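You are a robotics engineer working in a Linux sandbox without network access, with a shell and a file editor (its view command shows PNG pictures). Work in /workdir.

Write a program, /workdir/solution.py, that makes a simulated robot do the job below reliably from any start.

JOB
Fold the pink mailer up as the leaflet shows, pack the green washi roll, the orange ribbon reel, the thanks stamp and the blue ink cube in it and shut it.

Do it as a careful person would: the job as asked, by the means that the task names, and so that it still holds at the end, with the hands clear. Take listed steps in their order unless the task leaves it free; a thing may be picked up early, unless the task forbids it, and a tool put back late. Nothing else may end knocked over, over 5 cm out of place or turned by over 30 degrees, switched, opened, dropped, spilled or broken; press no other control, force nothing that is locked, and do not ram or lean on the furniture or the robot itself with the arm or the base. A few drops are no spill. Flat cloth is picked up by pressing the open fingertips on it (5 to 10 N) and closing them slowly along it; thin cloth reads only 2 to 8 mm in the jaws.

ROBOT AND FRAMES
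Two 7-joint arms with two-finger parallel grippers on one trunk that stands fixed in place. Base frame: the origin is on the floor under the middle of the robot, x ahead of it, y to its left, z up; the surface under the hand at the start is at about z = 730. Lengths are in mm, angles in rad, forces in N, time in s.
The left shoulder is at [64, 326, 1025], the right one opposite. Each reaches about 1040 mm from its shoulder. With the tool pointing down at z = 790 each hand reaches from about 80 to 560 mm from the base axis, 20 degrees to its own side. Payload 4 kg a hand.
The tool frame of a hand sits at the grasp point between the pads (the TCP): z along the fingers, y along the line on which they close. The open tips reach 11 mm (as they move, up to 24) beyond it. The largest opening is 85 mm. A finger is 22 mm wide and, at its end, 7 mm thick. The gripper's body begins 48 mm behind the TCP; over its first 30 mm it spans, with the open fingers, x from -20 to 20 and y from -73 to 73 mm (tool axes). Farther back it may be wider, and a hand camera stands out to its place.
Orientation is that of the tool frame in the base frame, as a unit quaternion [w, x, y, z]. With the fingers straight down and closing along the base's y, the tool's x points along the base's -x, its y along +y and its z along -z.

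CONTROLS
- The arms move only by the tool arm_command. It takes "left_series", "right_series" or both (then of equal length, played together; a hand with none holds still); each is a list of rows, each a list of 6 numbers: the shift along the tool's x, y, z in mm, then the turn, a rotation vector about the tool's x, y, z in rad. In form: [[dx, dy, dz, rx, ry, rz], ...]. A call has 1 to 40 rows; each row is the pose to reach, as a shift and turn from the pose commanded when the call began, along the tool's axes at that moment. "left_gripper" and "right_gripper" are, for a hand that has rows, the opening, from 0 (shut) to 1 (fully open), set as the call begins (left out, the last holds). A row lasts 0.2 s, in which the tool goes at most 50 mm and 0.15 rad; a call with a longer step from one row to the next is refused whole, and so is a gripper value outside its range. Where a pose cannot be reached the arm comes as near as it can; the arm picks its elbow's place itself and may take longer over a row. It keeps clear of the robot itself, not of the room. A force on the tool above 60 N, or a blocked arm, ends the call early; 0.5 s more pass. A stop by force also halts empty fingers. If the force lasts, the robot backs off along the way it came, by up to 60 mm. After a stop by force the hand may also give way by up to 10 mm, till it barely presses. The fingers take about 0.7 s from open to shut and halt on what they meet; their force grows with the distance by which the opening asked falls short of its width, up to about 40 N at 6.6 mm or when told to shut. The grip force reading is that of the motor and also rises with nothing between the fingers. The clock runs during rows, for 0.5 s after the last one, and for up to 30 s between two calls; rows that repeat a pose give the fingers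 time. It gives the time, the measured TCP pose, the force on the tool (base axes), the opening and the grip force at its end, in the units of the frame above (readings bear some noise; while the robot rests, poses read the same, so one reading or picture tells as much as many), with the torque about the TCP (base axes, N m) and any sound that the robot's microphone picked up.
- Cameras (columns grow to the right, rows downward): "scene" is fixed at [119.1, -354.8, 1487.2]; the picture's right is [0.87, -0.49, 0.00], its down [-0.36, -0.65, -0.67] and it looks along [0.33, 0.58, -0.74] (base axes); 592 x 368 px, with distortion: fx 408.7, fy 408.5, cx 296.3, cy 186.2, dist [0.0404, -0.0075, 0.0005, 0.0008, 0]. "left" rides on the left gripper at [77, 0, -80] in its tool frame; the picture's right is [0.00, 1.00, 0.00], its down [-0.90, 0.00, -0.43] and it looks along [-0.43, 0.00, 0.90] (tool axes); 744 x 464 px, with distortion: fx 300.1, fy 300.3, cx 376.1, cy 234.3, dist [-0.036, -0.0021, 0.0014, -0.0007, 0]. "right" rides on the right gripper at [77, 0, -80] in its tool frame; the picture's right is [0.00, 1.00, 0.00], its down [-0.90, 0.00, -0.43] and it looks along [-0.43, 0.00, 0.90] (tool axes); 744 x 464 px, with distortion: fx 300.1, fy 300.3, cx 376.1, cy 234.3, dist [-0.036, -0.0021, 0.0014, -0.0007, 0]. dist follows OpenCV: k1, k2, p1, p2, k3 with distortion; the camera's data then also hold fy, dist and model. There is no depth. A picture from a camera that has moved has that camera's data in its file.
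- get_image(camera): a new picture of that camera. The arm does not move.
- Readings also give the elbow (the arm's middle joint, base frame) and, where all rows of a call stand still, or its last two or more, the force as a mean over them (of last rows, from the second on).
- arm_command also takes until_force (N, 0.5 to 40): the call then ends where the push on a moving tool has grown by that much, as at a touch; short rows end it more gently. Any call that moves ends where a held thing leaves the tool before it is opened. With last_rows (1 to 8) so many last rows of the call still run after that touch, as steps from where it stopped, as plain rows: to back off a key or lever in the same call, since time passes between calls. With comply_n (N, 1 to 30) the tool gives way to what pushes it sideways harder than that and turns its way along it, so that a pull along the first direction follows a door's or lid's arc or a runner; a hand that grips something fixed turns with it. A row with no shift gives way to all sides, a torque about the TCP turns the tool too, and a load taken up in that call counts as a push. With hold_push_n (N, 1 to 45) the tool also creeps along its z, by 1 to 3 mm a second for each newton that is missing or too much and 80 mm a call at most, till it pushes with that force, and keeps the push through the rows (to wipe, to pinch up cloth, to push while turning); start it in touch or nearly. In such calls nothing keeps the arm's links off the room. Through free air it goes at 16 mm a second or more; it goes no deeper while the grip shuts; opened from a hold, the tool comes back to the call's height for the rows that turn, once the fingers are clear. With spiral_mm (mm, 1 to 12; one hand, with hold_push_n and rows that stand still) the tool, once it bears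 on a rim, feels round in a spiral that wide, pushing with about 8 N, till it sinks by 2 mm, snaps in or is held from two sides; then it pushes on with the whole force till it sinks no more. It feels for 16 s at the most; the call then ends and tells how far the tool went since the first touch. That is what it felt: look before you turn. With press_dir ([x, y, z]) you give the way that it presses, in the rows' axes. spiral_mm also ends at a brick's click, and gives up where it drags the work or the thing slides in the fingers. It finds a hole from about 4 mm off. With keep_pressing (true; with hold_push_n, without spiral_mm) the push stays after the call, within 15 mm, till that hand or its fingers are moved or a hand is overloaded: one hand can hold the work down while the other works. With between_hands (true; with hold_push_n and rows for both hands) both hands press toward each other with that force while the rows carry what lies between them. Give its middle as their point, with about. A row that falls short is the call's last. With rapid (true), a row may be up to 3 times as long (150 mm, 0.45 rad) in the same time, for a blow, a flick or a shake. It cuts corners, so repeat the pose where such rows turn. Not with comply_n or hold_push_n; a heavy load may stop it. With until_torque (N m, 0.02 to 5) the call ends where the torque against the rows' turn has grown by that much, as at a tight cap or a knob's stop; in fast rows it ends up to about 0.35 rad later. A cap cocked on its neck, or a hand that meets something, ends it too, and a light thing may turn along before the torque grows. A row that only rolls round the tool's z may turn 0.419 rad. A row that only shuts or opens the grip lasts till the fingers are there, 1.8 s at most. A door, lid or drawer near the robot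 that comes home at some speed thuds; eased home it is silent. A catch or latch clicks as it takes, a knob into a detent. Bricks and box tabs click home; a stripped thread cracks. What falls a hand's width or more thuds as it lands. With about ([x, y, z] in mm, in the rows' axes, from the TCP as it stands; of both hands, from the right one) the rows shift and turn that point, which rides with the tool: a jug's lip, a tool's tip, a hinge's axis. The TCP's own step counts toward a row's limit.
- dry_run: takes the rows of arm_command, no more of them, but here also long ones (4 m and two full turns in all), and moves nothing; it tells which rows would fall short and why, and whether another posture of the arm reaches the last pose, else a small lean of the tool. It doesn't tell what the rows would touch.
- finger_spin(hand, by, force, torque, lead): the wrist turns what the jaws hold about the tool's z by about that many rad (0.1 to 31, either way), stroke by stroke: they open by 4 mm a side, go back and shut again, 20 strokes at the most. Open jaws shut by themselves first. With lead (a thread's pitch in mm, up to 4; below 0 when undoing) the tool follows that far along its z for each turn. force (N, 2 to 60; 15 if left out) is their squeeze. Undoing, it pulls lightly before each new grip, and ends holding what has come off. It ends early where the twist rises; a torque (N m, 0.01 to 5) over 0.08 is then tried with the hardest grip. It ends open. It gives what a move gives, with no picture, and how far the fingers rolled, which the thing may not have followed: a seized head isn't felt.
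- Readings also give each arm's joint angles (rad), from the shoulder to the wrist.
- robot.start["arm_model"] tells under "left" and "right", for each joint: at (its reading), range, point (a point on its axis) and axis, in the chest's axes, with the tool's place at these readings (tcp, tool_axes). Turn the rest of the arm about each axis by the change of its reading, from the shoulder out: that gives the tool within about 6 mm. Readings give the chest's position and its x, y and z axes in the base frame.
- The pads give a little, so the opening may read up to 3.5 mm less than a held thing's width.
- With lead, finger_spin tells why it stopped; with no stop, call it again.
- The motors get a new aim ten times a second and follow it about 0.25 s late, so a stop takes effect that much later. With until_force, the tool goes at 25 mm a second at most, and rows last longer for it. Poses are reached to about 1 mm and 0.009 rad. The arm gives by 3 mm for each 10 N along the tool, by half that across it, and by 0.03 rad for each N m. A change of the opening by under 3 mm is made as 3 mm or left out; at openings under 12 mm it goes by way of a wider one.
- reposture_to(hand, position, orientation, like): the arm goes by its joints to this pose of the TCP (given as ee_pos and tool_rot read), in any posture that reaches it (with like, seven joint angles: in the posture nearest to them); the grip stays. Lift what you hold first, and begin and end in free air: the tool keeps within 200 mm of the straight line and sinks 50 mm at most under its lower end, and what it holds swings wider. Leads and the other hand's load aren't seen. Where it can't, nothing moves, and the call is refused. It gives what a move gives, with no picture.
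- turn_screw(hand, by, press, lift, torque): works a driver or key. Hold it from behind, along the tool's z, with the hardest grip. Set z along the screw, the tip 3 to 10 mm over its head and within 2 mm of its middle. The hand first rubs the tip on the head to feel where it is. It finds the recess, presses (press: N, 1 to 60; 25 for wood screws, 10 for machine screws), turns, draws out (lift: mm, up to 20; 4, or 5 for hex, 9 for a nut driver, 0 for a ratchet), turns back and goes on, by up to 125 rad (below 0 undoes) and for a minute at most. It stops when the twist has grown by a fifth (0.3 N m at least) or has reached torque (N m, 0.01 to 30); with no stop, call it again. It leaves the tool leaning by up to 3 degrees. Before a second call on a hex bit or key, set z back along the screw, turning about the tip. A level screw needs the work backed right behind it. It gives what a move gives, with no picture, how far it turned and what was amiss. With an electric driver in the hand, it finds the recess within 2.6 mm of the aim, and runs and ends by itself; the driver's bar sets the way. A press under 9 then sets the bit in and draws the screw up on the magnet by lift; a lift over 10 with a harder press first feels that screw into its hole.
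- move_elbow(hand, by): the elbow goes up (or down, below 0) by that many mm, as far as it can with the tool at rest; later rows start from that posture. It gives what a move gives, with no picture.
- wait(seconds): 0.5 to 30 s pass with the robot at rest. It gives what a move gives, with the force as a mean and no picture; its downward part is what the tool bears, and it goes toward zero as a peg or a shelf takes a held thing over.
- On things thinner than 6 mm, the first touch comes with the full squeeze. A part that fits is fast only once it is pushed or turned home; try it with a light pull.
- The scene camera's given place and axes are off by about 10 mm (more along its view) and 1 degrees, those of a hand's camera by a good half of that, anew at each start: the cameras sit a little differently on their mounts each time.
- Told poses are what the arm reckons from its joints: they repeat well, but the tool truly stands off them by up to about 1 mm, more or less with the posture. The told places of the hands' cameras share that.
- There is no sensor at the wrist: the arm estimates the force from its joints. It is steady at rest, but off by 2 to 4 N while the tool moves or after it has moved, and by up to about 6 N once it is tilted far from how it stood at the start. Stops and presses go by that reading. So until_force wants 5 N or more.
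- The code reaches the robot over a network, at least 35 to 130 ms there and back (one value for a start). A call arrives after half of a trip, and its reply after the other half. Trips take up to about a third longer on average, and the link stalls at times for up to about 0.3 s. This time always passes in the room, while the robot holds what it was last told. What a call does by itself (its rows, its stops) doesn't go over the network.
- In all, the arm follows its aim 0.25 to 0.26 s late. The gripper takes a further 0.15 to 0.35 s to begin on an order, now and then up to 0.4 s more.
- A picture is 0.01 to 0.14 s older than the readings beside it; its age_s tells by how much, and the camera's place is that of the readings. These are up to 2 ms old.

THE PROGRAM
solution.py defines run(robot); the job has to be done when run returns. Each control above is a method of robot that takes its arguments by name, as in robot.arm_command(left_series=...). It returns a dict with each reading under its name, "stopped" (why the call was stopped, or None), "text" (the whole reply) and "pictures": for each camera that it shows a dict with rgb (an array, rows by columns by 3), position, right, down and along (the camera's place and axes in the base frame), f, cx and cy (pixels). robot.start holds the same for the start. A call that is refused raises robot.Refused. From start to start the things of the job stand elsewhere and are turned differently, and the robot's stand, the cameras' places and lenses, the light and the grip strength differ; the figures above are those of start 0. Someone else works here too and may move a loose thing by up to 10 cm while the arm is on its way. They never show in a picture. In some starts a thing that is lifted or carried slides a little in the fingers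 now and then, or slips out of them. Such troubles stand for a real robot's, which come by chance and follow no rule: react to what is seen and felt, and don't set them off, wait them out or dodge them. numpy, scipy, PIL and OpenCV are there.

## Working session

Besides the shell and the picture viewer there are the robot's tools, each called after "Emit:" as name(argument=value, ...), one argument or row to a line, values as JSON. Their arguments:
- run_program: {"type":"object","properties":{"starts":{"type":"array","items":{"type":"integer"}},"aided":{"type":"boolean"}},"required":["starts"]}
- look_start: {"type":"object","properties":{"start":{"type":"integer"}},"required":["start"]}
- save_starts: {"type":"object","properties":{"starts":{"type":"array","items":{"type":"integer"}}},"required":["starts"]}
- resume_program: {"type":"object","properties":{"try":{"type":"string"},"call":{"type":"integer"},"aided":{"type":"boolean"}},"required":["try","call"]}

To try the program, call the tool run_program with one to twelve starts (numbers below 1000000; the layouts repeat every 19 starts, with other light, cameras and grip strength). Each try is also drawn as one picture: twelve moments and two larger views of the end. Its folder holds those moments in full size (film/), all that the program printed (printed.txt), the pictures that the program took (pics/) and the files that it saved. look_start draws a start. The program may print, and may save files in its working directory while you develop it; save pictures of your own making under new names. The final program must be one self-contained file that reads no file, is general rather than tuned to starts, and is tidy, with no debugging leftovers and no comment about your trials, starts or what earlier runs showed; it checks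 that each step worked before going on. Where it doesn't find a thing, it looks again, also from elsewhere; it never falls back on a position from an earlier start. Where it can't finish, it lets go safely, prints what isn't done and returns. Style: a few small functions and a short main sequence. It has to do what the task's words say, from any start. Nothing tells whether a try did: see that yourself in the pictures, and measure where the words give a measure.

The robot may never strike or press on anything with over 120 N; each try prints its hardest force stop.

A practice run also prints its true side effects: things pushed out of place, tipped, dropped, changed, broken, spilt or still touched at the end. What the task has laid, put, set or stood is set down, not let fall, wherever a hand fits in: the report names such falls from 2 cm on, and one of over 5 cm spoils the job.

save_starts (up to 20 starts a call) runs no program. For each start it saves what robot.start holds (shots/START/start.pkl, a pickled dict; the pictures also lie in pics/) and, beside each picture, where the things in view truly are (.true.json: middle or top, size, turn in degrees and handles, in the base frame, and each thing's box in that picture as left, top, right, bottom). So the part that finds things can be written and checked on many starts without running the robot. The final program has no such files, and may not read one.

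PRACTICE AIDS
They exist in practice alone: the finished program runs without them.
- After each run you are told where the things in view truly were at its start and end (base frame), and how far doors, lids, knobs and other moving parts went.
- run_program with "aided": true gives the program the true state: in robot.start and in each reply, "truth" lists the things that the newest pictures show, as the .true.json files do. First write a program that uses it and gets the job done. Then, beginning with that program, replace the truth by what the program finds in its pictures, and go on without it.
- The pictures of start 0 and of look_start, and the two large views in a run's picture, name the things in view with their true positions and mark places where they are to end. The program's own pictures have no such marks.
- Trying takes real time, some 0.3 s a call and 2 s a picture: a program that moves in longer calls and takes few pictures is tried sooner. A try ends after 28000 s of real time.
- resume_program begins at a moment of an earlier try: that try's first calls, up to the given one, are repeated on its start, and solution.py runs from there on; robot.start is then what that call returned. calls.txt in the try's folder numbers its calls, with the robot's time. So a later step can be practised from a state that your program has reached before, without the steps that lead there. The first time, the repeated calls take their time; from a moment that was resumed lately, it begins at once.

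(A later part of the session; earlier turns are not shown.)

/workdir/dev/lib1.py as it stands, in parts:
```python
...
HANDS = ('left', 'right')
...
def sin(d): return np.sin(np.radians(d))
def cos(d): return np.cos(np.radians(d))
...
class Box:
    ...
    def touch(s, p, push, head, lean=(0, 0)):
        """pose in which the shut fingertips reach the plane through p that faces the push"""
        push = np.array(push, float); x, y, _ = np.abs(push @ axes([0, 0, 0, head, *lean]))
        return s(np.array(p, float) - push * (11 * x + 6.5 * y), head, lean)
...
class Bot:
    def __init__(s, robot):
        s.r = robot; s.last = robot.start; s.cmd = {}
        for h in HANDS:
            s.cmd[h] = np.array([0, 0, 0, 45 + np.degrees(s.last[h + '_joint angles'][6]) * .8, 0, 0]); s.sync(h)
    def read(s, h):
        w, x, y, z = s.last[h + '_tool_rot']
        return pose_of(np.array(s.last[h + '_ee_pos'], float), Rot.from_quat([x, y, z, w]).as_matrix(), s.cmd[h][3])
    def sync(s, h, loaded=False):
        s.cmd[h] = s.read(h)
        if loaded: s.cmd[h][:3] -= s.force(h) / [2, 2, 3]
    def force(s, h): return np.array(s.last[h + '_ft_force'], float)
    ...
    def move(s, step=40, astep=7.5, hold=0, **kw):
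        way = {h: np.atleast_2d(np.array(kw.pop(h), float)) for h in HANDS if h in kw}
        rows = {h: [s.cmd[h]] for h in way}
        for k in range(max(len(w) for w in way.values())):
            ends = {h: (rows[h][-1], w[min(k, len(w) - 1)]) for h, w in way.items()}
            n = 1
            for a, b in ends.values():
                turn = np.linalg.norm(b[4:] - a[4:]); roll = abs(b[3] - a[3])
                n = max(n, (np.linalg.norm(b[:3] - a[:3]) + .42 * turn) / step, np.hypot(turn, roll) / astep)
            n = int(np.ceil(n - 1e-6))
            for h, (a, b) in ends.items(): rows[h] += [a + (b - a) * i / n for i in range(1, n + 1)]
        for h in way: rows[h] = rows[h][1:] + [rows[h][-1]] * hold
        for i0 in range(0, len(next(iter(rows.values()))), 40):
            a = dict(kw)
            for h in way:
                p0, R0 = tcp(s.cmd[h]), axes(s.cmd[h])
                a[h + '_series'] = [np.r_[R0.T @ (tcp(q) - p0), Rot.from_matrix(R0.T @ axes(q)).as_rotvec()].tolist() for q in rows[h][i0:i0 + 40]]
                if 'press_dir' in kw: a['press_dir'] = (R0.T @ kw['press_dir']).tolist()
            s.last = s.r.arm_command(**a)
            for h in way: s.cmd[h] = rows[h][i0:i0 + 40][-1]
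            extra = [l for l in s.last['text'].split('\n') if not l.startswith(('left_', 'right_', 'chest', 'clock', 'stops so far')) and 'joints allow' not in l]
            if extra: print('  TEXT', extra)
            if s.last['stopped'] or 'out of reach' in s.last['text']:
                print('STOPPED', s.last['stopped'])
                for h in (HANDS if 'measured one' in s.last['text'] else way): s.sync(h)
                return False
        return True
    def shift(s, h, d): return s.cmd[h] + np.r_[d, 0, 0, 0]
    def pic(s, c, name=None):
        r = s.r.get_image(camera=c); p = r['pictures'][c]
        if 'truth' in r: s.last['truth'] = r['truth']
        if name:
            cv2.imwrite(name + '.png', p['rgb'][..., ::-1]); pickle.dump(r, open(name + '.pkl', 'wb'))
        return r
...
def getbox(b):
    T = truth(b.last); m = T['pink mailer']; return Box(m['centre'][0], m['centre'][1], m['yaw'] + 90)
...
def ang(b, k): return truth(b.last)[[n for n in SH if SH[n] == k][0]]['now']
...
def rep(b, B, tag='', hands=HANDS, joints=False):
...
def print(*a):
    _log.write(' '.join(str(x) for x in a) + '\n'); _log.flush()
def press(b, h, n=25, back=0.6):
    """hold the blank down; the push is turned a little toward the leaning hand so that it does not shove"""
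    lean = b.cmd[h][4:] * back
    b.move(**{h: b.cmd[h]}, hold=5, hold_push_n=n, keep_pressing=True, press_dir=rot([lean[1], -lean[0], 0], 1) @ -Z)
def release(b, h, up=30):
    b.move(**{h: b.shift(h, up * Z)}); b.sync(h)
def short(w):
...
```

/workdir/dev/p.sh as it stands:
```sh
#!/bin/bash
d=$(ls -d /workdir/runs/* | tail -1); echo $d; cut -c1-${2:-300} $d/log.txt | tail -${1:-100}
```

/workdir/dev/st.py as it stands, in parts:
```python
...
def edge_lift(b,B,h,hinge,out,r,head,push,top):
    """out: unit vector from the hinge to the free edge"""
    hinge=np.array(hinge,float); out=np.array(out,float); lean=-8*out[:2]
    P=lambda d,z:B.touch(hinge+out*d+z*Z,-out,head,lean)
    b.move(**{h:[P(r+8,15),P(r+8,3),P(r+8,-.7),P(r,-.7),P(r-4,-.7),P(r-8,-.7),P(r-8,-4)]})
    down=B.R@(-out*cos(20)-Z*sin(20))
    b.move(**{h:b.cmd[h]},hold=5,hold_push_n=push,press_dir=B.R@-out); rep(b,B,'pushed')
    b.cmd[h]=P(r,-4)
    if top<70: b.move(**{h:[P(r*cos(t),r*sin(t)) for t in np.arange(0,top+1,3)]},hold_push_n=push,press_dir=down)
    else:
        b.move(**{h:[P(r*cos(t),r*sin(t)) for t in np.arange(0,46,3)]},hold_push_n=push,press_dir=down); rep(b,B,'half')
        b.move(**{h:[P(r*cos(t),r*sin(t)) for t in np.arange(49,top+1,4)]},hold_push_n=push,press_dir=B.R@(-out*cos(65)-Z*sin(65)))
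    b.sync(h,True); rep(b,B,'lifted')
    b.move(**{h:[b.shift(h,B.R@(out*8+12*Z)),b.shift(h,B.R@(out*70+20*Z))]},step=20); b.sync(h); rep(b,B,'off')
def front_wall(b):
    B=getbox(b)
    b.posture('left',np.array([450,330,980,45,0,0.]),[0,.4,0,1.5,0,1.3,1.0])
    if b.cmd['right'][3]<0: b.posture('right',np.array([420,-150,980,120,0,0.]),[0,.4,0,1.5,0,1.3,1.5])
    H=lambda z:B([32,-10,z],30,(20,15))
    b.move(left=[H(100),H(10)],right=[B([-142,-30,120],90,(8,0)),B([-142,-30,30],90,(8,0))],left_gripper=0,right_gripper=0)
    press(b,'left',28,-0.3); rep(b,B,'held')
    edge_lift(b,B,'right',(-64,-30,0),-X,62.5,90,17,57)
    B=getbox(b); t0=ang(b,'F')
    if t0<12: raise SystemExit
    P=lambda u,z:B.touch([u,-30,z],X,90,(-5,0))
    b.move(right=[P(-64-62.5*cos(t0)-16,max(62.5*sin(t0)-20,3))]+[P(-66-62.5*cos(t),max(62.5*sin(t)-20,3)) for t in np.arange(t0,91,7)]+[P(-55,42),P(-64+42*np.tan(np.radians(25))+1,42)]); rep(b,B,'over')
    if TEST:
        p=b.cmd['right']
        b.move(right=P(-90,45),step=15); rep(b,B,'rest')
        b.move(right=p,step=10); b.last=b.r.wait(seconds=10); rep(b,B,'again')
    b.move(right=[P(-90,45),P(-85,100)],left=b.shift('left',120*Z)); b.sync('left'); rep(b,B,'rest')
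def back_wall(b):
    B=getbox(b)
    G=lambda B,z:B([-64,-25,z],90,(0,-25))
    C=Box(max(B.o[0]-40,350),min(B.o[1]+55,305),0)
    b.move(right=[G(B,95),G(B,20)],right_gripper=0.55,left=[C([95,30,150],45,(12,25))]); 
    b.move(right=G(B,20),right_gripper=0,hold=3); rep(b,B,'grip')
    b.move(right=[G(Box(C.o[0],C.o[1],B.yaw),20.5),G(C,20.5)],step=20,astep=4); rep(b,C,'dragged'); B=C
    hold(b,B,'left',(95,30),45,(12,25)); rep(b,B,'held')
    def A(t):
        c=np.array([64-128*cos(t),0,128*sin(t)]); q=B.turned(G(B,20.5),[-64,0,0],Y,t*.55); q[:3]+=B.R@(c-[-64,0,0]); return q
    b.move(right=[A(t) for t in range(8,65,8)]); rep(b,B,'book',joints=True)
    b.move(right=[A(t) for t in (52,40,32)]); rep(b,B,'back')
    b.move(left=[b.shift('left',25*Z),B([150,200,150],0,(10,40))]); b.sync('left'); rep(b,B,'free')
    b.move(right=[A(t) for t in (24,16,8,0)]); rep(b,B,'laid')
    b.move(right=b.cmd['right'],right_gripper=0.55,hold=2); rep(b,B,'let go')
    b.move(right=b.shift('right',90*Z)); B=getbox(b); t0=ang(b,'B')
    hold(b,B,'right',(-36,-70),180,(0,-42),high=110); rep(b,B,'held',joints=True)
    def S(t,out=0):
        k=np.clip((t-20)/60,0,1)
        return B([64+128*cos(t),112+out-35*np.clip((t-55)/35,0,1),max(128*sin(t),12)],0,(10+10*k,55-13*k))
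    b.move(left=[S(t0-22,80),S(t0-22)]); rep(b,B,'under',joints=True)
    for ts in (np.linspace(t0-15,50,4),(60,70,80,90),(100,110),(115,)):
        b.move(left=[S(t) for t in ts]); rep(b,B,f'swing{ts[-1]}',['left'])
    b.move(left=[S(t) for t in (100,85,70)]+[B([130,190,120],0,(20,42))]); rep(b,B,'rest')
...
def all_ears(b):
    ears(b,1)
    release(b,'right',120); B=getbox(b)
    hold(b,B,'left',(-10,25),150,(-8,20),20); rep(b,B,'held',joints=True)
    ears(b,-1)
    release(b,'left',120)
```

Emit:
resume_program(
  try="runs/014_start9",
  call=2,
  aided=true,
)

```text
start 9: the program ran to its end; ended at 26 s after 16 calls; force stops 0; side effects: none; picture: runs/018_start9/film.png
truly, at the start (base frame, mm): pink mailer middle [407.0, 60.0, 731.0], turned -109.0 degrees; green washi roll middle [322.0, -369.0, 743.0], turned 170.0 degrees; pink mailer inside top [411.0, 59.0, 733.0], turned -109.0 degrees; orange ribbon reel middle [425.0, -286.0, 743.0], turned -30.0 degrees; thanks stamp middle [407.0, -384.0, 743.0], turned -4.0 degrees; blue ink cube middle [340.0, -271.0, 743.0], turned -16.0 degrees; pink mailer back wall middle [497.0, 29.0, 731.0], turned to -0.0 degrees (shut 90.0, open 0.0); pink mailer right back ear middle [455.0, -87.0, 731.0], turned to 0.0 degrees (shut 90.0, open 0.0); bamboo tray middle [373.0, -328.0, 737.0], turned -10.0 degrees; pink mailer right outer wall middle [364.0, -63.0, 731.0], turned to 0.0 degrees (shut 90.0, open 0.0); pink mailer lid middle [586.0, -2.0, 731.0], turned to -0.0 degrees (shut 90.0, open 0.0); pink mailer left back ear middle [536.0, 146.0, 731.0], turned to 0.0 degrees (shut 90.0, open 0.0); pink mailer right lid wing middle [551.0, -107.0, 731.0], turned to 0.0 degrees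 (shut 90.0, open 0.0); pink mailer right wall top middle [353.0, -96.0, 731.0], turned to 0.0 degrees (shut 90.0, open 0.0); pink mailer front wall middle [317.0, 91.0, 731.0], turned to 0.0 degrees (shut 90.0, open 0.0); pink mailer left outer wall middle [450.0, 183.0, 731.0], turned to 0.0 degrees (shut 90.0, open 0.0)
truly, at the end (base frame, mm): pink mailer middle [407.0, 60.0, 731.0], turned -109.0 degrees; green washi roll middle [322.0, -369.0, 743.0], turned 170.0 degrees; pink mailer inside top [411.0, 59.0, 733.0], turned -109.0 degrees; orange ribbon reel middle [425.0, -286.0, 743.0], turned -30.0 degrees; thanks stamp middle [407.0, -384.0, 743.0], turned -4.0 degrees; blue ink cube middle [340.0, -271.0, 743.0], turned -16.0 degrees; pink mailer left outer wall middle [450.0, 183.0, 731.0], turned to 0.0 degrees (shut 90.0, open 0.0); pink mailer left wall top middle [461.0, 216.0, 731.0], turned to 0.0 degrees (shut 90.0, open 0.0); pink mailer left front ear middle [358.0, 208.0, 731.0], turned to -0.0 degrees (shut 90.0, open 0.0); pink mailer left inner wall middle [472.0, 248.0, 731.0], turned to 0.0 degrees (shut 90.0, open 0.0); pink mailer right inner wall middle [342.0, -128.0, 731.0], turned to 0.0 degrees (shut 90.0, open 0.0); pink mailer right back ear middle [455.0, -87.0, 731.0], turned to 0.0 degrees (shut 90.0, open 0.0); pink mailer right wall top middle [353.0, -96.0, 731.0], turned to 0.0 degrees (shut 90.0, open 0.0); pink mailer left back ear middle [536.0, 146.0, 731.0], turned to 0.0 degrees (shut 90.0, open 0.0); bamboo tray middle [373.0, -328.0, 737.0], turned -10.0 degrees; pink mailer right outer wall middle [364.0, -63.0, 731.0], turned to 0.0 degrees (shut 90.0, open 0.0)
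truly, parts that move: pink mailer back wall turns from 90 (shut) to 0 (open) degrees: -0 at the start, -0 to -0 on the way, -0 at the end; pink mailer right back ear turns from 90 (shut) to 0 (open) degrees: 0 at the start, 0 to 0 on the way, 0 at the end; pink mailer right outer wall turns from 90 (shut) to 0 (open) degrees: 0 at the start, 0 to 0 on the way, 0 at the end; pink mailer lid turns from 90 (shut) to 0 (open) degrees: -0 at the start, -0 to -0 on the way, -0 at the end; pink mailer left back ear turns from 90 (shut) to 0 (open) degrees: 0 at the start, 0 to 0 on the way, 0 at the end; pink mailer right lid wing turns from 90 (shut) to 0 (open) degrees: 0 at the start, 0 to 0 on the way, 0 at the end; pink mailer right wall top turns from 90 (shut) to 0 (open) degrees: 0 at the start, 0 to 0 on the way, 0 at the end; pink mailer front wall turns from 90 (shut) to 0 (open) degrees: 0 at the start, 0 to 0 on the way, 0 at the end
```

```bash
cd /workdir; dev/p.sh 60 700
```

```text
/workdir/runs/018_start9
{'stopped': None, 'text': 'right hand would fall short: row 27, 28, 29, 30, 31, 32, 33, 34, 35, 36, 37, 38, 39, 40 (row 27: the arm would meet the other arm; short by 6.0 mm and 0.0 rad; another posture of the arm reaches the last pose)', 'right hand would fall short': 'row 27, 28, 29, 30, 31, 32, 33, 34, 35, 36, 37, 38, 39, 40 (row 27: the arm would meet the other arm; short by 6.0 mm and 0.0 rad; another posture of the arm reaches the last pose)', 'truth': [{'name': 'pink mailer', 'centre': [407.0, 60.0, 731.0], 'size': [196.0, 128.0, 3.0], 'yaw': -109.0, 'tilt': 0, 'foot_top_z': [730.0, 733.0]}, {'name': 'green washi roll', 'centre': [322.0, -369.0, 743.0], 'size': [49.0, 47.0, 18.0], 'ya
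90 (0, 0) -80 (0, 0) [ 0. -1.  0.] right hand would fall short: row 27, 28, 29, 30, 31, 32, 33, 34, 35, 36, 37, 38, 39, 40 (row 27: the arm would meet the other arm; short by 6.0 mm and 0.0 rad; another posture of the arm reaches the last pose)
0 (0, 0) 0 (0, 0) [ 0. -1.  0.] right hand would fall short: row 28, 29, 30, 31, 32, 33, 34, 35, 36, 37, 38, 39, 40 (row 28: the arm would meet the other arm; short by 6.0 mm and 0.0 rad; another posture of the arm reaches the last pose)
90 (0, 0) 90 (0, 0) [ 0. -1.  0.] right hand would fall short: row 28, 29, 30, 31, 32, 33, 34, 35, 36, 37, 38, 39, 40 (row 28: the arm would meet the other arm; short by 6.0 mm and 0.0 rad; another posture of the arm reaches the last pose)
0 (0, 0) -80 (0, 0) [ 0. -1.  0.] right hand would fall short: row 27, 28, 29, 30, 31, 32, 33, 34, 35, 36, 37, 38, 39, 40 (row 27: the arm would meet the other arm; short by 6.0 mm and 0.0 rad; another posture of the arm reaches the last pose)
90 (0, 20) -80 (0, -20) [ 0. -1.  0.] every row is in reach
0 (0, 20) 0 (0, -20) [ 0. -1.  0.] every row is in reach
90 (0, 45) -80 (0, -45) [ 0. -1.  0.] every row is in reach
0 (0, 45) 0 (0, -45) [ 0. -1.  0.] every row is in reach
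0 (0, 45) 0 (0, 0) [ 0. -1.  0.] every row is in reach
90 (0, 45) -80 (0, 0) [ 0. -1.  0.] every row is in reach
30 (20, 15) 90 (8, 0) [-1.  0.  0.] every row is in reach
0 (25, 0) 90 (0, 0) [-1.  0.  0.] right hand would fall short: row 30, 31, 32, 33, 34, 35, 36, 37, 38, 39, 40 (row 30: the arm would meet the other arm; short by 6.0 mm and 0.0 rad; another posture of the arm reaches the last pose)
0 (35, 0) 90 (8, 0) [-1.  0.  0.] right hand would fall short: row 19, 20, 21, 22, 23, 24, 25, 26, 27, 28, 29, 30, 31, 32, 33, 34, 35, 36, 37, 38, 39, 40 (row 19: the arm would meet the other arm; short by 6.0 mm and 0.0 rad; another posture of the arm reaches the
30 (20, 15) 90 (8, -15) [-1.  0.  0.] every row is in reach
0 (30, 20) 90 (8, -20) [-1.  0.  0.] every row is in reach
```

```bash
cd /workdir
python3 - <<'E'
s=open('dev/lib1.py').read()
s=s.replace("s.r = robot; s.last = robot.start; s.cmd = {}","s.r = robot; s.last = robot.start; s.cmd = {}; s.unsure = set()")
s=s.replace("""                for h in (HANDS if 'measured one' in s.last['text'] else way): s.sync(h)
                return False
        return True""","""                for h in (HANDS if 'measured one' in s.last['text'] else way): s.sync(h, True); s.unsure.add(h)
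                return False
        for h in way:
            if 'hold_push_n' in kw: s.sync(h, True); s.unsure.add(h)
            elif h in s.unsure and np.linalg.norm(s.force(h)) < 6: s.sync(h); s.unsure.discard(h)
        return True""")
s=s.replace("b.move(**{h: b.shift(h, up * Z)}); b.sync(h)","b.move(**{h: b.shift(h, up * Z)})")
open('dev/lib1.py','w').write(s)
s=open('dev/st.py').read()
s=s.replace("H=lambda z:B([32,-10,z],30,(20,15))","H=lambda z:np.r_[B([32,-10,z],0)[:3],30,10,28]")
s=s.replace("press(b,'left',28,-0.3)","press(b,'left',28,0)")
s=s.replace("""rep(b,B,'half')
""","""rep(b,B,'half'); b.cmd[h]=P(r*cos(45),r*sin(45))
""")
s=s.replace("b.sync(h,True); rep","rep").replace("step=20); b.sync(h);","step=20);").replace("b.sync('left'); ","")
s=s.replace("rep(b,B,'grip')","rep(b,B,'grip')\n    if ang(b,'F')<60: raise SystemExit")
s=s.replace("t0=ang(b,'B')","t0=ang(b,'B')\n    if t0<12: raise SystemExit")
open('dev/st.py','w').write(s)
E
cat > dev/e1.py <<'E'
def run(robot):
    global TEST
    b=Bot(robot); TEST=getbox(b).o[1]<100
    try: front_wall(b); back_wall(b); all_ears(b)
    except SystemExit: print('gave up')
    for i,x in enumerate((350,550)):
        b.move(left=np.array([x,380,1000,-90,0,-40.])); b.pic('left',f'room{i}')
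E
cat dev/lib1.py dev/st.py dev/e1.py > solution.py
```

```text
(no output)
```

Emit:
run_program(
  starts=[9,0],
  aided=true,
)

```text
start 9: the program ran to its end; ended at 149 s after 49 calls; force stops 0; side effects: none; picture: runs/019_start9/film.png
truly, at the start (base frame, mm): pink mailer middle [407.0, 60.0, 731.0], turned -109.0 degrees; green washi roll middle [322.0, -369.0, 743.0], turned 170.0 degrees; pink mailer inside top [411.0, 59.0, 733.0], turned -109.0 degrees; orange ribbon reel middle [425.0, -286.0, 743.0], turned -30.0 degrees; thanks stamp middle [407.0, -384.0, 743.0], turned -4.0 degrees; blue ink cube middle [340.0, -271.0, 743.0], turned -16.0 degrees; pink mailer back wall middle [497.0, 29.0, 731.0], turned to -0.0 degrees (shut 90.0, open 0.0); pink mailer right back ear middle [455.0, -87.0, 731.0], turned to 0.0 degrees (shut 90.0, open 0.0); bamboo tray middle [373.0, -328.0, 737.0], turned -10.0 degrees; pink mailer right outer wall middle [364.0, -63.0, 731.0], turned to 0.0 degrees (shut 90.0, open 0.0); pink mailer lid middle [586.0, -2.0, 731.0], turned to -0.0 degrees (shut 90.0, open 0.0); pink mailer left back ear middle [536.0, 146.0, 731.0], turned to 0.0 degrees (shut 90.0, open 0.0); pink mailer right lid wing middle [551.0, -107.0, 731.0], turned to 0.0 degrees (shut 90.0, open 0.0); pink mailer right wall top middle [353.0, -96.0, 731.0], turned to 0.0 degrees (shut 90.0, open 0.0); pink mailer front wall middle [317.0, 91.0, 731.0], turned to 0.0 degrees (shut 90.0, open 0.0); pink mailer left outer wall middle [450.0, 183.0, 731.0], turned to 0.0 degrees (shut 90.0, open 0.0)
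truly, at the end (base frame, mm): pink mailer middle [395.0, 106.0, 731.0], turned -91.0 degrees; green washi roll middle [322.0, -369.0, 743.0], turned 170.0 degrees; pink mailer inside top [399.0, 106.0, 733.0], turned -91.0 degrees; orange ribbon reel middle [425.0, -286.0, 743.0], turned -30.0 degrees; thanks stamp middle [407.0, -384.0, 743.0], turned -4.0 degrees; pink mailer right front ear middle [339.0, -3.0, 768.0], turned to 55.9 degrees (shut 90.0, open 0.0); pink mailer right inner wall middle [390.0, -93.0, 733.0], turned to 0.0 degrees (shut 90.0, open 0.0); pink mailer right wall top middle [391.0, -58.0, 732.0], turned to 0.6 degrees (shut 90.0, open 0.0); pink mailer right outer wall middle [392.0, -23.0, 732.0], turned to 0.5 degrees (shut 90.0, open 0.0); pink mailer right back ear middle [481.0, -19.0, 749.0], turned to -1.4 degrees (shut 90.0, open 0.0); pink mailer right lid wing middle [559.0, -8.0, 806.0], turned to -2.0 degrees (shut 90.0, open 0.0); pink mailer front wall middle [320.0, 108.0, 761.0], turned to 68.4 degrees (shut 90.0, open 0.0); pink mailer back wall middle [484.0, 104.0, 750.0], turned to 36.6 degrees (shut 90.0, open 0.0); pink mailer left lid wing middle [563.0, 213.0, 808.0], turned to 4.3 degrees (shut 90.0, open 0.0); pink mailer lid middle [560.0, 102.0, 806.0], turned to -0.2 degrees (shut 90.0, open 0.0); bamboo tray middle [373.0, -328.0, 737.0], turned -10.0 degrees
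truly, parts that move: pink mailer back wall turns from 90 (shut) to 0 (open) degrees: -0 at the start, -0.1 to 62 on the way, 36.6 at the end; pink mailer right back ear turns from 90 (shut) to 0 (open) degrees: 0 at the start, -2.8 to 0.2 on the way, -1.4 at the end; pink mailer right outer wall turns from 90 (shut) to 0 (open) degrees: 0 at the start, 0 to 1.7 on the way, 0.5 at the end; pink mailer lid turns from 90 (shut) to 0 (open) degrees: -0 at the start, -0.3 to 6.8 on the way, -0.2 at the end; pink mailer left back ear turns from 90 (shut) to 0 (open) degrees: 0 at the start, -1.5 to 0.3 on the way, -1.4 at the end; pink mailer right lid wing turns from 90 (shut) to 0 (open) degrees: 0 at the start, -15.3 to 0 on the way, -2 at the end; pink mailer right wall top turns from 90 (shut) to 0 (open) degrees: 0 at the start, 0 to 0.6 on the way, 0.6 at the end; pink mailer front wall turns from 90 (shut) to 0 (open) degrees: 0 at the start, 0 to 117.8 on the way, 68.4 at the end

start 0: the program ran to its end; ended at 40 s after 15 calls; force stops 0; side effects: none; picture: runs/019_start0/film.png
truly, at the start (base frame, mm): pink mailer middle [412.0, 252.0, 731.0], turned -63.0 degrees; green washi roll middle [314.0, -5.0, 743.0], turned 75.0 degrees; pink mailer inside top [416.0, 254.0, 733.0], turned -63.0 degrees; orange ribbon reel middle [387.0, -114.0, 743.0], turned -125.0 degrees; thanks stamp middle [291.0, -88.0, 743.0], turned -99.0 degrees; blue ink cube middle [410.0, -31.0, 743.0], turned -111.0 degrees; pink mailer back wall middle [497.0, 296.0, 731.0], turned to -0.0 degrees (shut 90.0, open 0.0); teal t-shirt middle [588.0, -250.0, 763.0], its own corners (two of the hem, then the upper outer ends) [[509.0, -197.0, 732.0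], [684.0, -177.0, 735.0], [655.0, -245.0, 731.0], [566.0, -253.0, 731.0]], the middle of its top edge [652.0, -267.0, 732.0], 18% lying open; pink mailer right back ear middle [553.0, 185.0, 731.0], turned to 0.0 degrees (shut 90.0, open 0.0); pink mailer lid middle [581.0, 338.0, 731.0], turned to -0.0 degrees (shut 90.0, open 0.0); pink mailer right outer wall middle [472.0, 136.0, 731.0], turned to 0.0 degrees (shut 90.0, open 0.0); pink mailer left back ear middle [439.0, 405.0, 731.0], turned to 0.0 degrees (shut 90.0, open 0.0); pink mailer left outer wall middle [353.0, 367.0, 731.0], turned to 0.0 degrees (shut 90.0, open 0.0); pink mailer front wall middle [328.0, 208.0, 731.0], turned to 0.0 degrees (shut 90.0, open 0.0); pink mailer right lid wing middle [632.0, 241.0, 731.0], turned to 0.0 degrees (shut 90.0, open 0.0); pink mailer right wall top middle [488.0, 105.0, 731.0], turned to 0.0 degrees (shut 90.0, open 0.0)
truly, at the end (base frame, mm): pink mailer middle [419.0, 255.0, 732.0], turned -62.0 degrees; green washi roll middle [314.0, -5.0, 743.0], turned 75.0 degrees; pink mailer inside top [423.0, 257.0, 733.0], turned -62.0 degrees; pink mailer front wall middle [342.0, 215.0, 753.0], turned to 43.5 degrees (shut 90.0, open 0.0); pink mailer right front ear middle [400.0, 105.0, 752.0], turned to 0.0 degrees (shut 90.0, open 0.0); pink mailer right outer wall middle [479.0, 140.0, 732.0], turned to 0.3 degrees (shut 90.0, open 0.0); pink mailer right wall top middle [496.0, 109.0, 732.0], turned to -0.0 degrees (shut 90.0, open 0.0); pink mailer left front ear middle [286.0, 325.0, 752.0], turned to 0.0 degrees (shut 90.0, open 0.0); pink mailer back wall middle [504.0, 299.0, 732.0], turned to -0.1 degrees (shut 90.0, open 0.0); pink mailer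 right inner wall middle [511.0, 78.0, 732.0], turned to -0.0 degrees (shut 90.0, open 0.0); pink mailer left outer wall middle [359.0, 370.0, 732.0], turned to 0.0 degrees (shut 90.0, open 0.0); pink mailer right back ear middle [560.0, 189.0, 732.0], turned to 0.0 degrees (shut 90.0, open 0.0); pink mailer left wall top middle [343.0, 401.0, 732.0], turned to -0.0 degrees (shut 90.0, open 0.0); pink mailer left back ear middle [445.0, 408.0, 732.0], turned to 0.1 degrees (shut 90.0, open 0.0); pink mailer left inner wall middle [327.0, 431.0, 732.0], turned to -0.0 degrees (shut 90.0, open 0.0); pink mailer lid middle [587.0, 343.0, 732.0], turned to 0.1 degrees (shut 90.0, open 0.0)
truly, parts that move: pink mailer back wall turns from 90 (shut) to 0 (open) degrees: -0 at the start, -0.6 to 0.1 on the way, -0.1 at the end; pink mailer right back ear turns from 90 (shut) to 0 (open) degrees: 0 at the start, 0 to 0 on the way, 0 at the end; pink mailer lid turns from 90 (shut) to 0 (open) degrees: -0 at the start, -0.1 to 0.1 on the way, 0.1 at the end; pink mailer right outer wall turns from 90 (shut) to 0 (open) degrees: 0 at the start, 0 to 0.8 on the way, 0.3 at the end; pink mailer left back ear turns from 90 (shut) to 0 (open) degrees: 0 at the start, 0 to 0.1 on the way, 0.1 at the end; pink mailer left outer wall turns from 90 (shut) to 0 (open) degrees: 0 at the start, 0 to 0.1 on the way, 0 at the end; pink mailer front wall turns from 90 (shut) to 0 (open) degrees: 0 at the start, 0 to 116.5 on the way, 43.5 at the end; pink mailer right lid wing turns from 90 (shut) to 0 (open) degrees: 0 at the start, 0 to 0 on the way, 0 at the end
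```

```bash
cd /workdir; for d in $(ls -d runs/* | tail -2); do echo $d; cut -c1-250 $d/log.txt; done
```

```text
runs/019_start0
[held] t=13 l:(31,-11,7) e(-3,2,10) F(-5,5,29) r:(-143,-29,30) e(-1,1,0) F(1,2,1) | box(0,0,1) y0 t0 
[pushed] t=17 l:(31,-11,7) e(-2,2,10) F(-4,4,29) r:(-132,-30,0) e(-8,-0,4) F(-17,-1,12) | box(1,-0,1) y0 t0 
[lifted] t=22 l:(38,-11,6) e(4,2,9) F(3,2,28) r:(-94,-30,53) e(-5,-0,2) F(-10,-1,7) | box(8,-1,1) y0 t0 F=58 Ro=1 
[off] t=24 l:(38,-11,6) e(4,2,9) F(3,2,29) r:(-159,-29,69) e(0,0,0) F(2,2,0) | box(8,-1,1) y0 t0 F=25 
[over] t=27 l:(30,-10,6) e(4,2,9) F(3,2,29) r:(-52,-31,41) e(-2,-1,-1) F(-5,3,1) | box(0,0,1) y0 t0 F=116 
[rest] t=29 l:(23,-11,113) e(0,0,0) F(0,-1,-0) r:(-91,-30,100) e(1,-0,-0) F(-1,1,-0) | box(1,0,1) y1 t0 F=57 
[grip] t=33 l:(86,44,150) e(0,0,0) F(-1,-0,-1) r:(-63,-26,20) e(1,-1,-0) F(0,1,1) | box(-1,-0,2) y0 t0 F=44 
gave up
runs/019_start9
[held] t=27 l:(31,-10,7) e(-3,2,10) F(-7,4,30) r:(-143,-29,30) e(-1,1,0) F(-0,1,1) | box(0,0,1) y0 t0 
[pushed] t=31 l:(35,-10,7) e(0,2,10) F(-2,4,26) r:(-128,-30,1) e(-8,-1,4) F(-16,-2,12) | box(4,0,1) y0 t0 
[lifted] t=36 l:(40,-10,7) e(6,3,10) F(6,1,27) r:(-91,-32,54) e(-6,-2,3) F(-12,-5,9) | box(11,-1,1) y1 t0 F=58 Lo=1 
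[off] t=37 l:(40,-10,7) e(6,3,10) F(6,1,27) r:(-154,-29,69) e(0,0,0) F(0,1,0) | box(11,-1,1) y1 t0 F=25 
[over] t=41 l:(29,-10,7) e(6,2,10) F(6,1,27) r:(-53,-30,43) e(-3,-0,1) F(-4,0,0) | box(0,0,1) y0 t0 F=116 
[rest] t=42 l:(29,-10,7) e(6,2,10) F(6,1,27) r:(-97,-30,46) e(-0,-0,1) F(-1,2,0) | box(0,0,1) y0 t0 F=72 
[again] t=55 l:(29,-10,7) e(6,2,10) F(6,1,27) r:(-51,-30,42) e(-1,-0,-0) F(-4,0,0) | box(0,0,1) y0 t0 F=118 
[rest] t=56 l:(21,-12,110) e(0,0,0) F(1,-1,-2) r:(-92,-30,101) e(-0,-0,1) F(0,1,0) | box(12,1,2) y1 t0 F=69 Lo=0 
[grip] t=60 l:(27,98,150) e(-0,1,0) F(0,-2,-3) r:(-64,-25,21) e(-0,-0,1) F(-1,2,6) w3 | box(-1,-0,2) y0 t0 F=90 
[dragged] t=63 l:(95,31,150) e(0,1,0) F(-1,-1,-4) r:(-65,-25,21) e(-1,0,1) F(-1,1,5) w3 | box(0,-1,1) y0 t0 
[held] t=66 l:(95,31,7) e(-4,1,10) F(-8,3,29) r:(-64,-25,21) e(-0,-0,1) F(0,2,2) w3 | box(0,-1,1) y0 t0 
[book] t=69 l:(97,30,7) e(-3,1,10) F(-6,2,29) q[ 0.4  0.9  0.5  1.7 -1.   1.1 -0.1] r:(17,-26,132) e(-3,-1,-0) F(-2,-3,0) w3 q[ 0.1  1.  -0.8  1.2 -0.1  1.2  0.8] | box(35,-1,58) y1 t62 F=63 B=62 Lo=2 
[back] t=70 l:(97,31,7) e(-2,1,10) F(-5,2,29) r:(-38,-25,88) e(1,-0,1) F(2,0,0) w3 | box(11,0,35) y0 t32 F=76 B=31 Ro=2 
[free] t=73 l:(147,200,146) e(0,0,0) F(1,-1,-0) r:(-39,-25,88) e(-0,0,0) F(-0,2,2) w3 | box(10,0,35) y0 t31 F=76 
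[laid] t=75 l:(147,199,147) e(-0,-1,0) F(2,-2,-1) r:(-64,-24,22) e(-0,1,1) F(1,2,3) w3 | box(0,0,2) y0 t0 F=90 B=22 Lo=0 Ro=1 
[let go] t=78 l:(147,200,147) e(-0,-1,0) F(1,-1,-0) r:(-64,-24,23) e(-0,1,3) F(0,1,2) w47 | box(2,0,1) y1 t0 F=69 
[held] t=85 l:(148,197,147) e(-0,-1,0) F(1,-2,-0) q[-0.1  0.8  0.4  1.4 -0.8  1.6  0.7] r:(-37,-70,6) e(-2,-1,10) F(-4,-1,29) q[ 0.1  1.  -0.5  2.2  0.9 -0.4  2. ] | box(0,0,1) y0 t0 
[under] t=87 l:(193,114,13) e(1,2,1) F(5,4,-1) q[-0.2  1.2  0.2  1.3 -1.   1.5  0.9] r:(-36,-71,6) e(-1,-1,10) F(-3,-2,30) q[ 0.1  1.  -0.5  2.2  0.9 -0.4  2. ] | box(3,-1,1) y-2 t0 Lw=1 
[swing50.0] t=88 l:(147,112,98) e(0,0,0) F(2,2,-4) | box(5,-2,3) y-3 t1 B=54 lid=4 Ro=2 Lw=13 
[swing90] t=91 l:(64,77,129) e(0,0,1) F(1,-3,-0) | box(5,-2,1) y-3 t0 lid=7 Ro=1 Lw=4 
[swing110] t=92 l:(21,77,122) e(0,0,2) F(2,-0,-4) | box(4,-2,1) y-3 t0 Rw=-8 
[swing115] t=93 l:(11,78,117) e(1,1,1) F(4,2,0) | box(4,-1,1) y-2 t0 Rw=-15 
[rest] t=95 l:(130,190,122) e(0,-0,2) F(-0,0,-3) r:(-36,-70,5) e(-1,-1,10) F(-2,0,27) | box(4,-1,1) y-2 t0 B=52 
[ear11] t=101 l:(22,85,33) e(0,-0,1) F(-1,1,-0) q[ 0.1  0.9  0.5  2.3 -1.5  1.2  0.3] r:(-37,-71,5) e(-1,-1,10) F(-2,-0,27) q[ 0.1  1.  -0.5  2.2  0.9 -0.4  2. ] | box(0,0,1) y0 t0 LBe=-2 
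[rest] t=103 | box(0,0,1) y0 t0 
[ear1-1] t=108 l:(-20,87,33) e(0,0,1) F(1,0,-2) q[ 0.4  0.7  0.5  2.1 -1.   1.  -0.7] r:(-37,-70,5) e(-1,-1,10) F(-1,-0,27) q[ 0.1  1.  -0.5  2.2  0.9 -0.4  2. ] | box(0,0,1) y-1 t0 F=73 LFe=112 
[rest] t=109 | box(0,0,1) y-1 t0 F=68 LFe=59 
[held] t=117 l:(-10,25,6) e(-1,1,7) F(-2,1,20) q[ 0.7  0.7  0.6  2.4 -1.7  0.7 -1.2] r:(-36,-71,113) e(-1,-0,-1) F(0,1,1) q[-0.3  0.9 -1.1  2.2  1.   0.1  1.7] | box(0,0,1) y0 t0 B=41 
[ear-11] t=129 l:(-10,25,6) e(-1,1,7) F(-1,0,20) q[ 0.7  0.7  0.6  2.4 -1.7  0.7 -1.2] r:(21,-85,31) e(-0,1,-1) F(1,2,-0) q[-0.4  1.5 -1.3  2.3 -0.8 -0.7 -0.7] | box(0,0,1) y1 t0 B=36 RBe=-1 
[rest] t=132 | box(0,0,1) y1 t0 
[ear-1-1] t=137 l:(-10,25,6) e(-1,0,7) F(-1,0,19) q[ 0.7  0.7  0.6  2.4 -1.7  0.7 -1.2] r:(-22,-87,31) e(-1,0,-1) F(-0,-0,2) q[ 0.5  0.7 -0.1  1.9 -0.8  0.6 -1.4] | box(0,0,1) y1 t0 F=75 RFe=112 
[rest] t=139 | box(0,0,1) y1 t0 F=68 RFe=56 
```

```bash
cd /workdir; cat runs/019_start0/calls.txt | head -9; cat > dev/e1.py <<'E'
def run(robot):
    b=Bot(robot); B=getbox(b); t0=ang(b,'F')
    P=lambda u,z:B.touch([u,-60,z],X,90,(-5,0))
    def A(t):
        if t<=90: return P(-66-62.5*cos(t),max(62.5*sin(t)-20,3))
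        return P(-64-42*cos(t)+1,42*sin(t))
    def go(t1,t2,st): 
        b.move(right=[A(t) for t in np.linspace(t1,t2,int(abs(t2-t1)/st)+2)])
        return f"{t2}:{ang(b,'F'):.1f}({(B.R.T@b.force('right'))[0]:.0f},{b.force('right')[2]:.0f}) "
    def wait(s): b.last=b.r.wait(seconds=s); return f"w{s}:{ang(b,'F'):.1f} "
    b.move(right=P(-140,5))
    print(go(t0,116,7)+go(116,100,2)+go(100,85,2)+go(85,70,2)+go(70,50,2)+wait(2)+wait(5))
    print(go(50,90,7)+go(90,40,25)+wait(2))
    print(go(40,135,7)+go(135,100,3)+go(100,85,2)+go(85,70,2)+go(70,50,3)+wait(3))
    print(go(50,160,7)+go(160,110,4)+go(110,90,2)+go(90,60,3)+wait(3))
    print(go(60,110,7)+go(110,50,20)+wait(3))
E
cat dev/lib1.py dev/st.py dev/e1.py > solution.py
```

```text
1 8.4 s reposture_to
2 11.6 s arm_command
3 13.4 s arm_command
4 15.5 s arm_command
5 17.3 s arm_command
6 21.9 s arm_command
7 23.7 s arm_command
8 27.2 s arm_command
9 28.8 s arm_command
```

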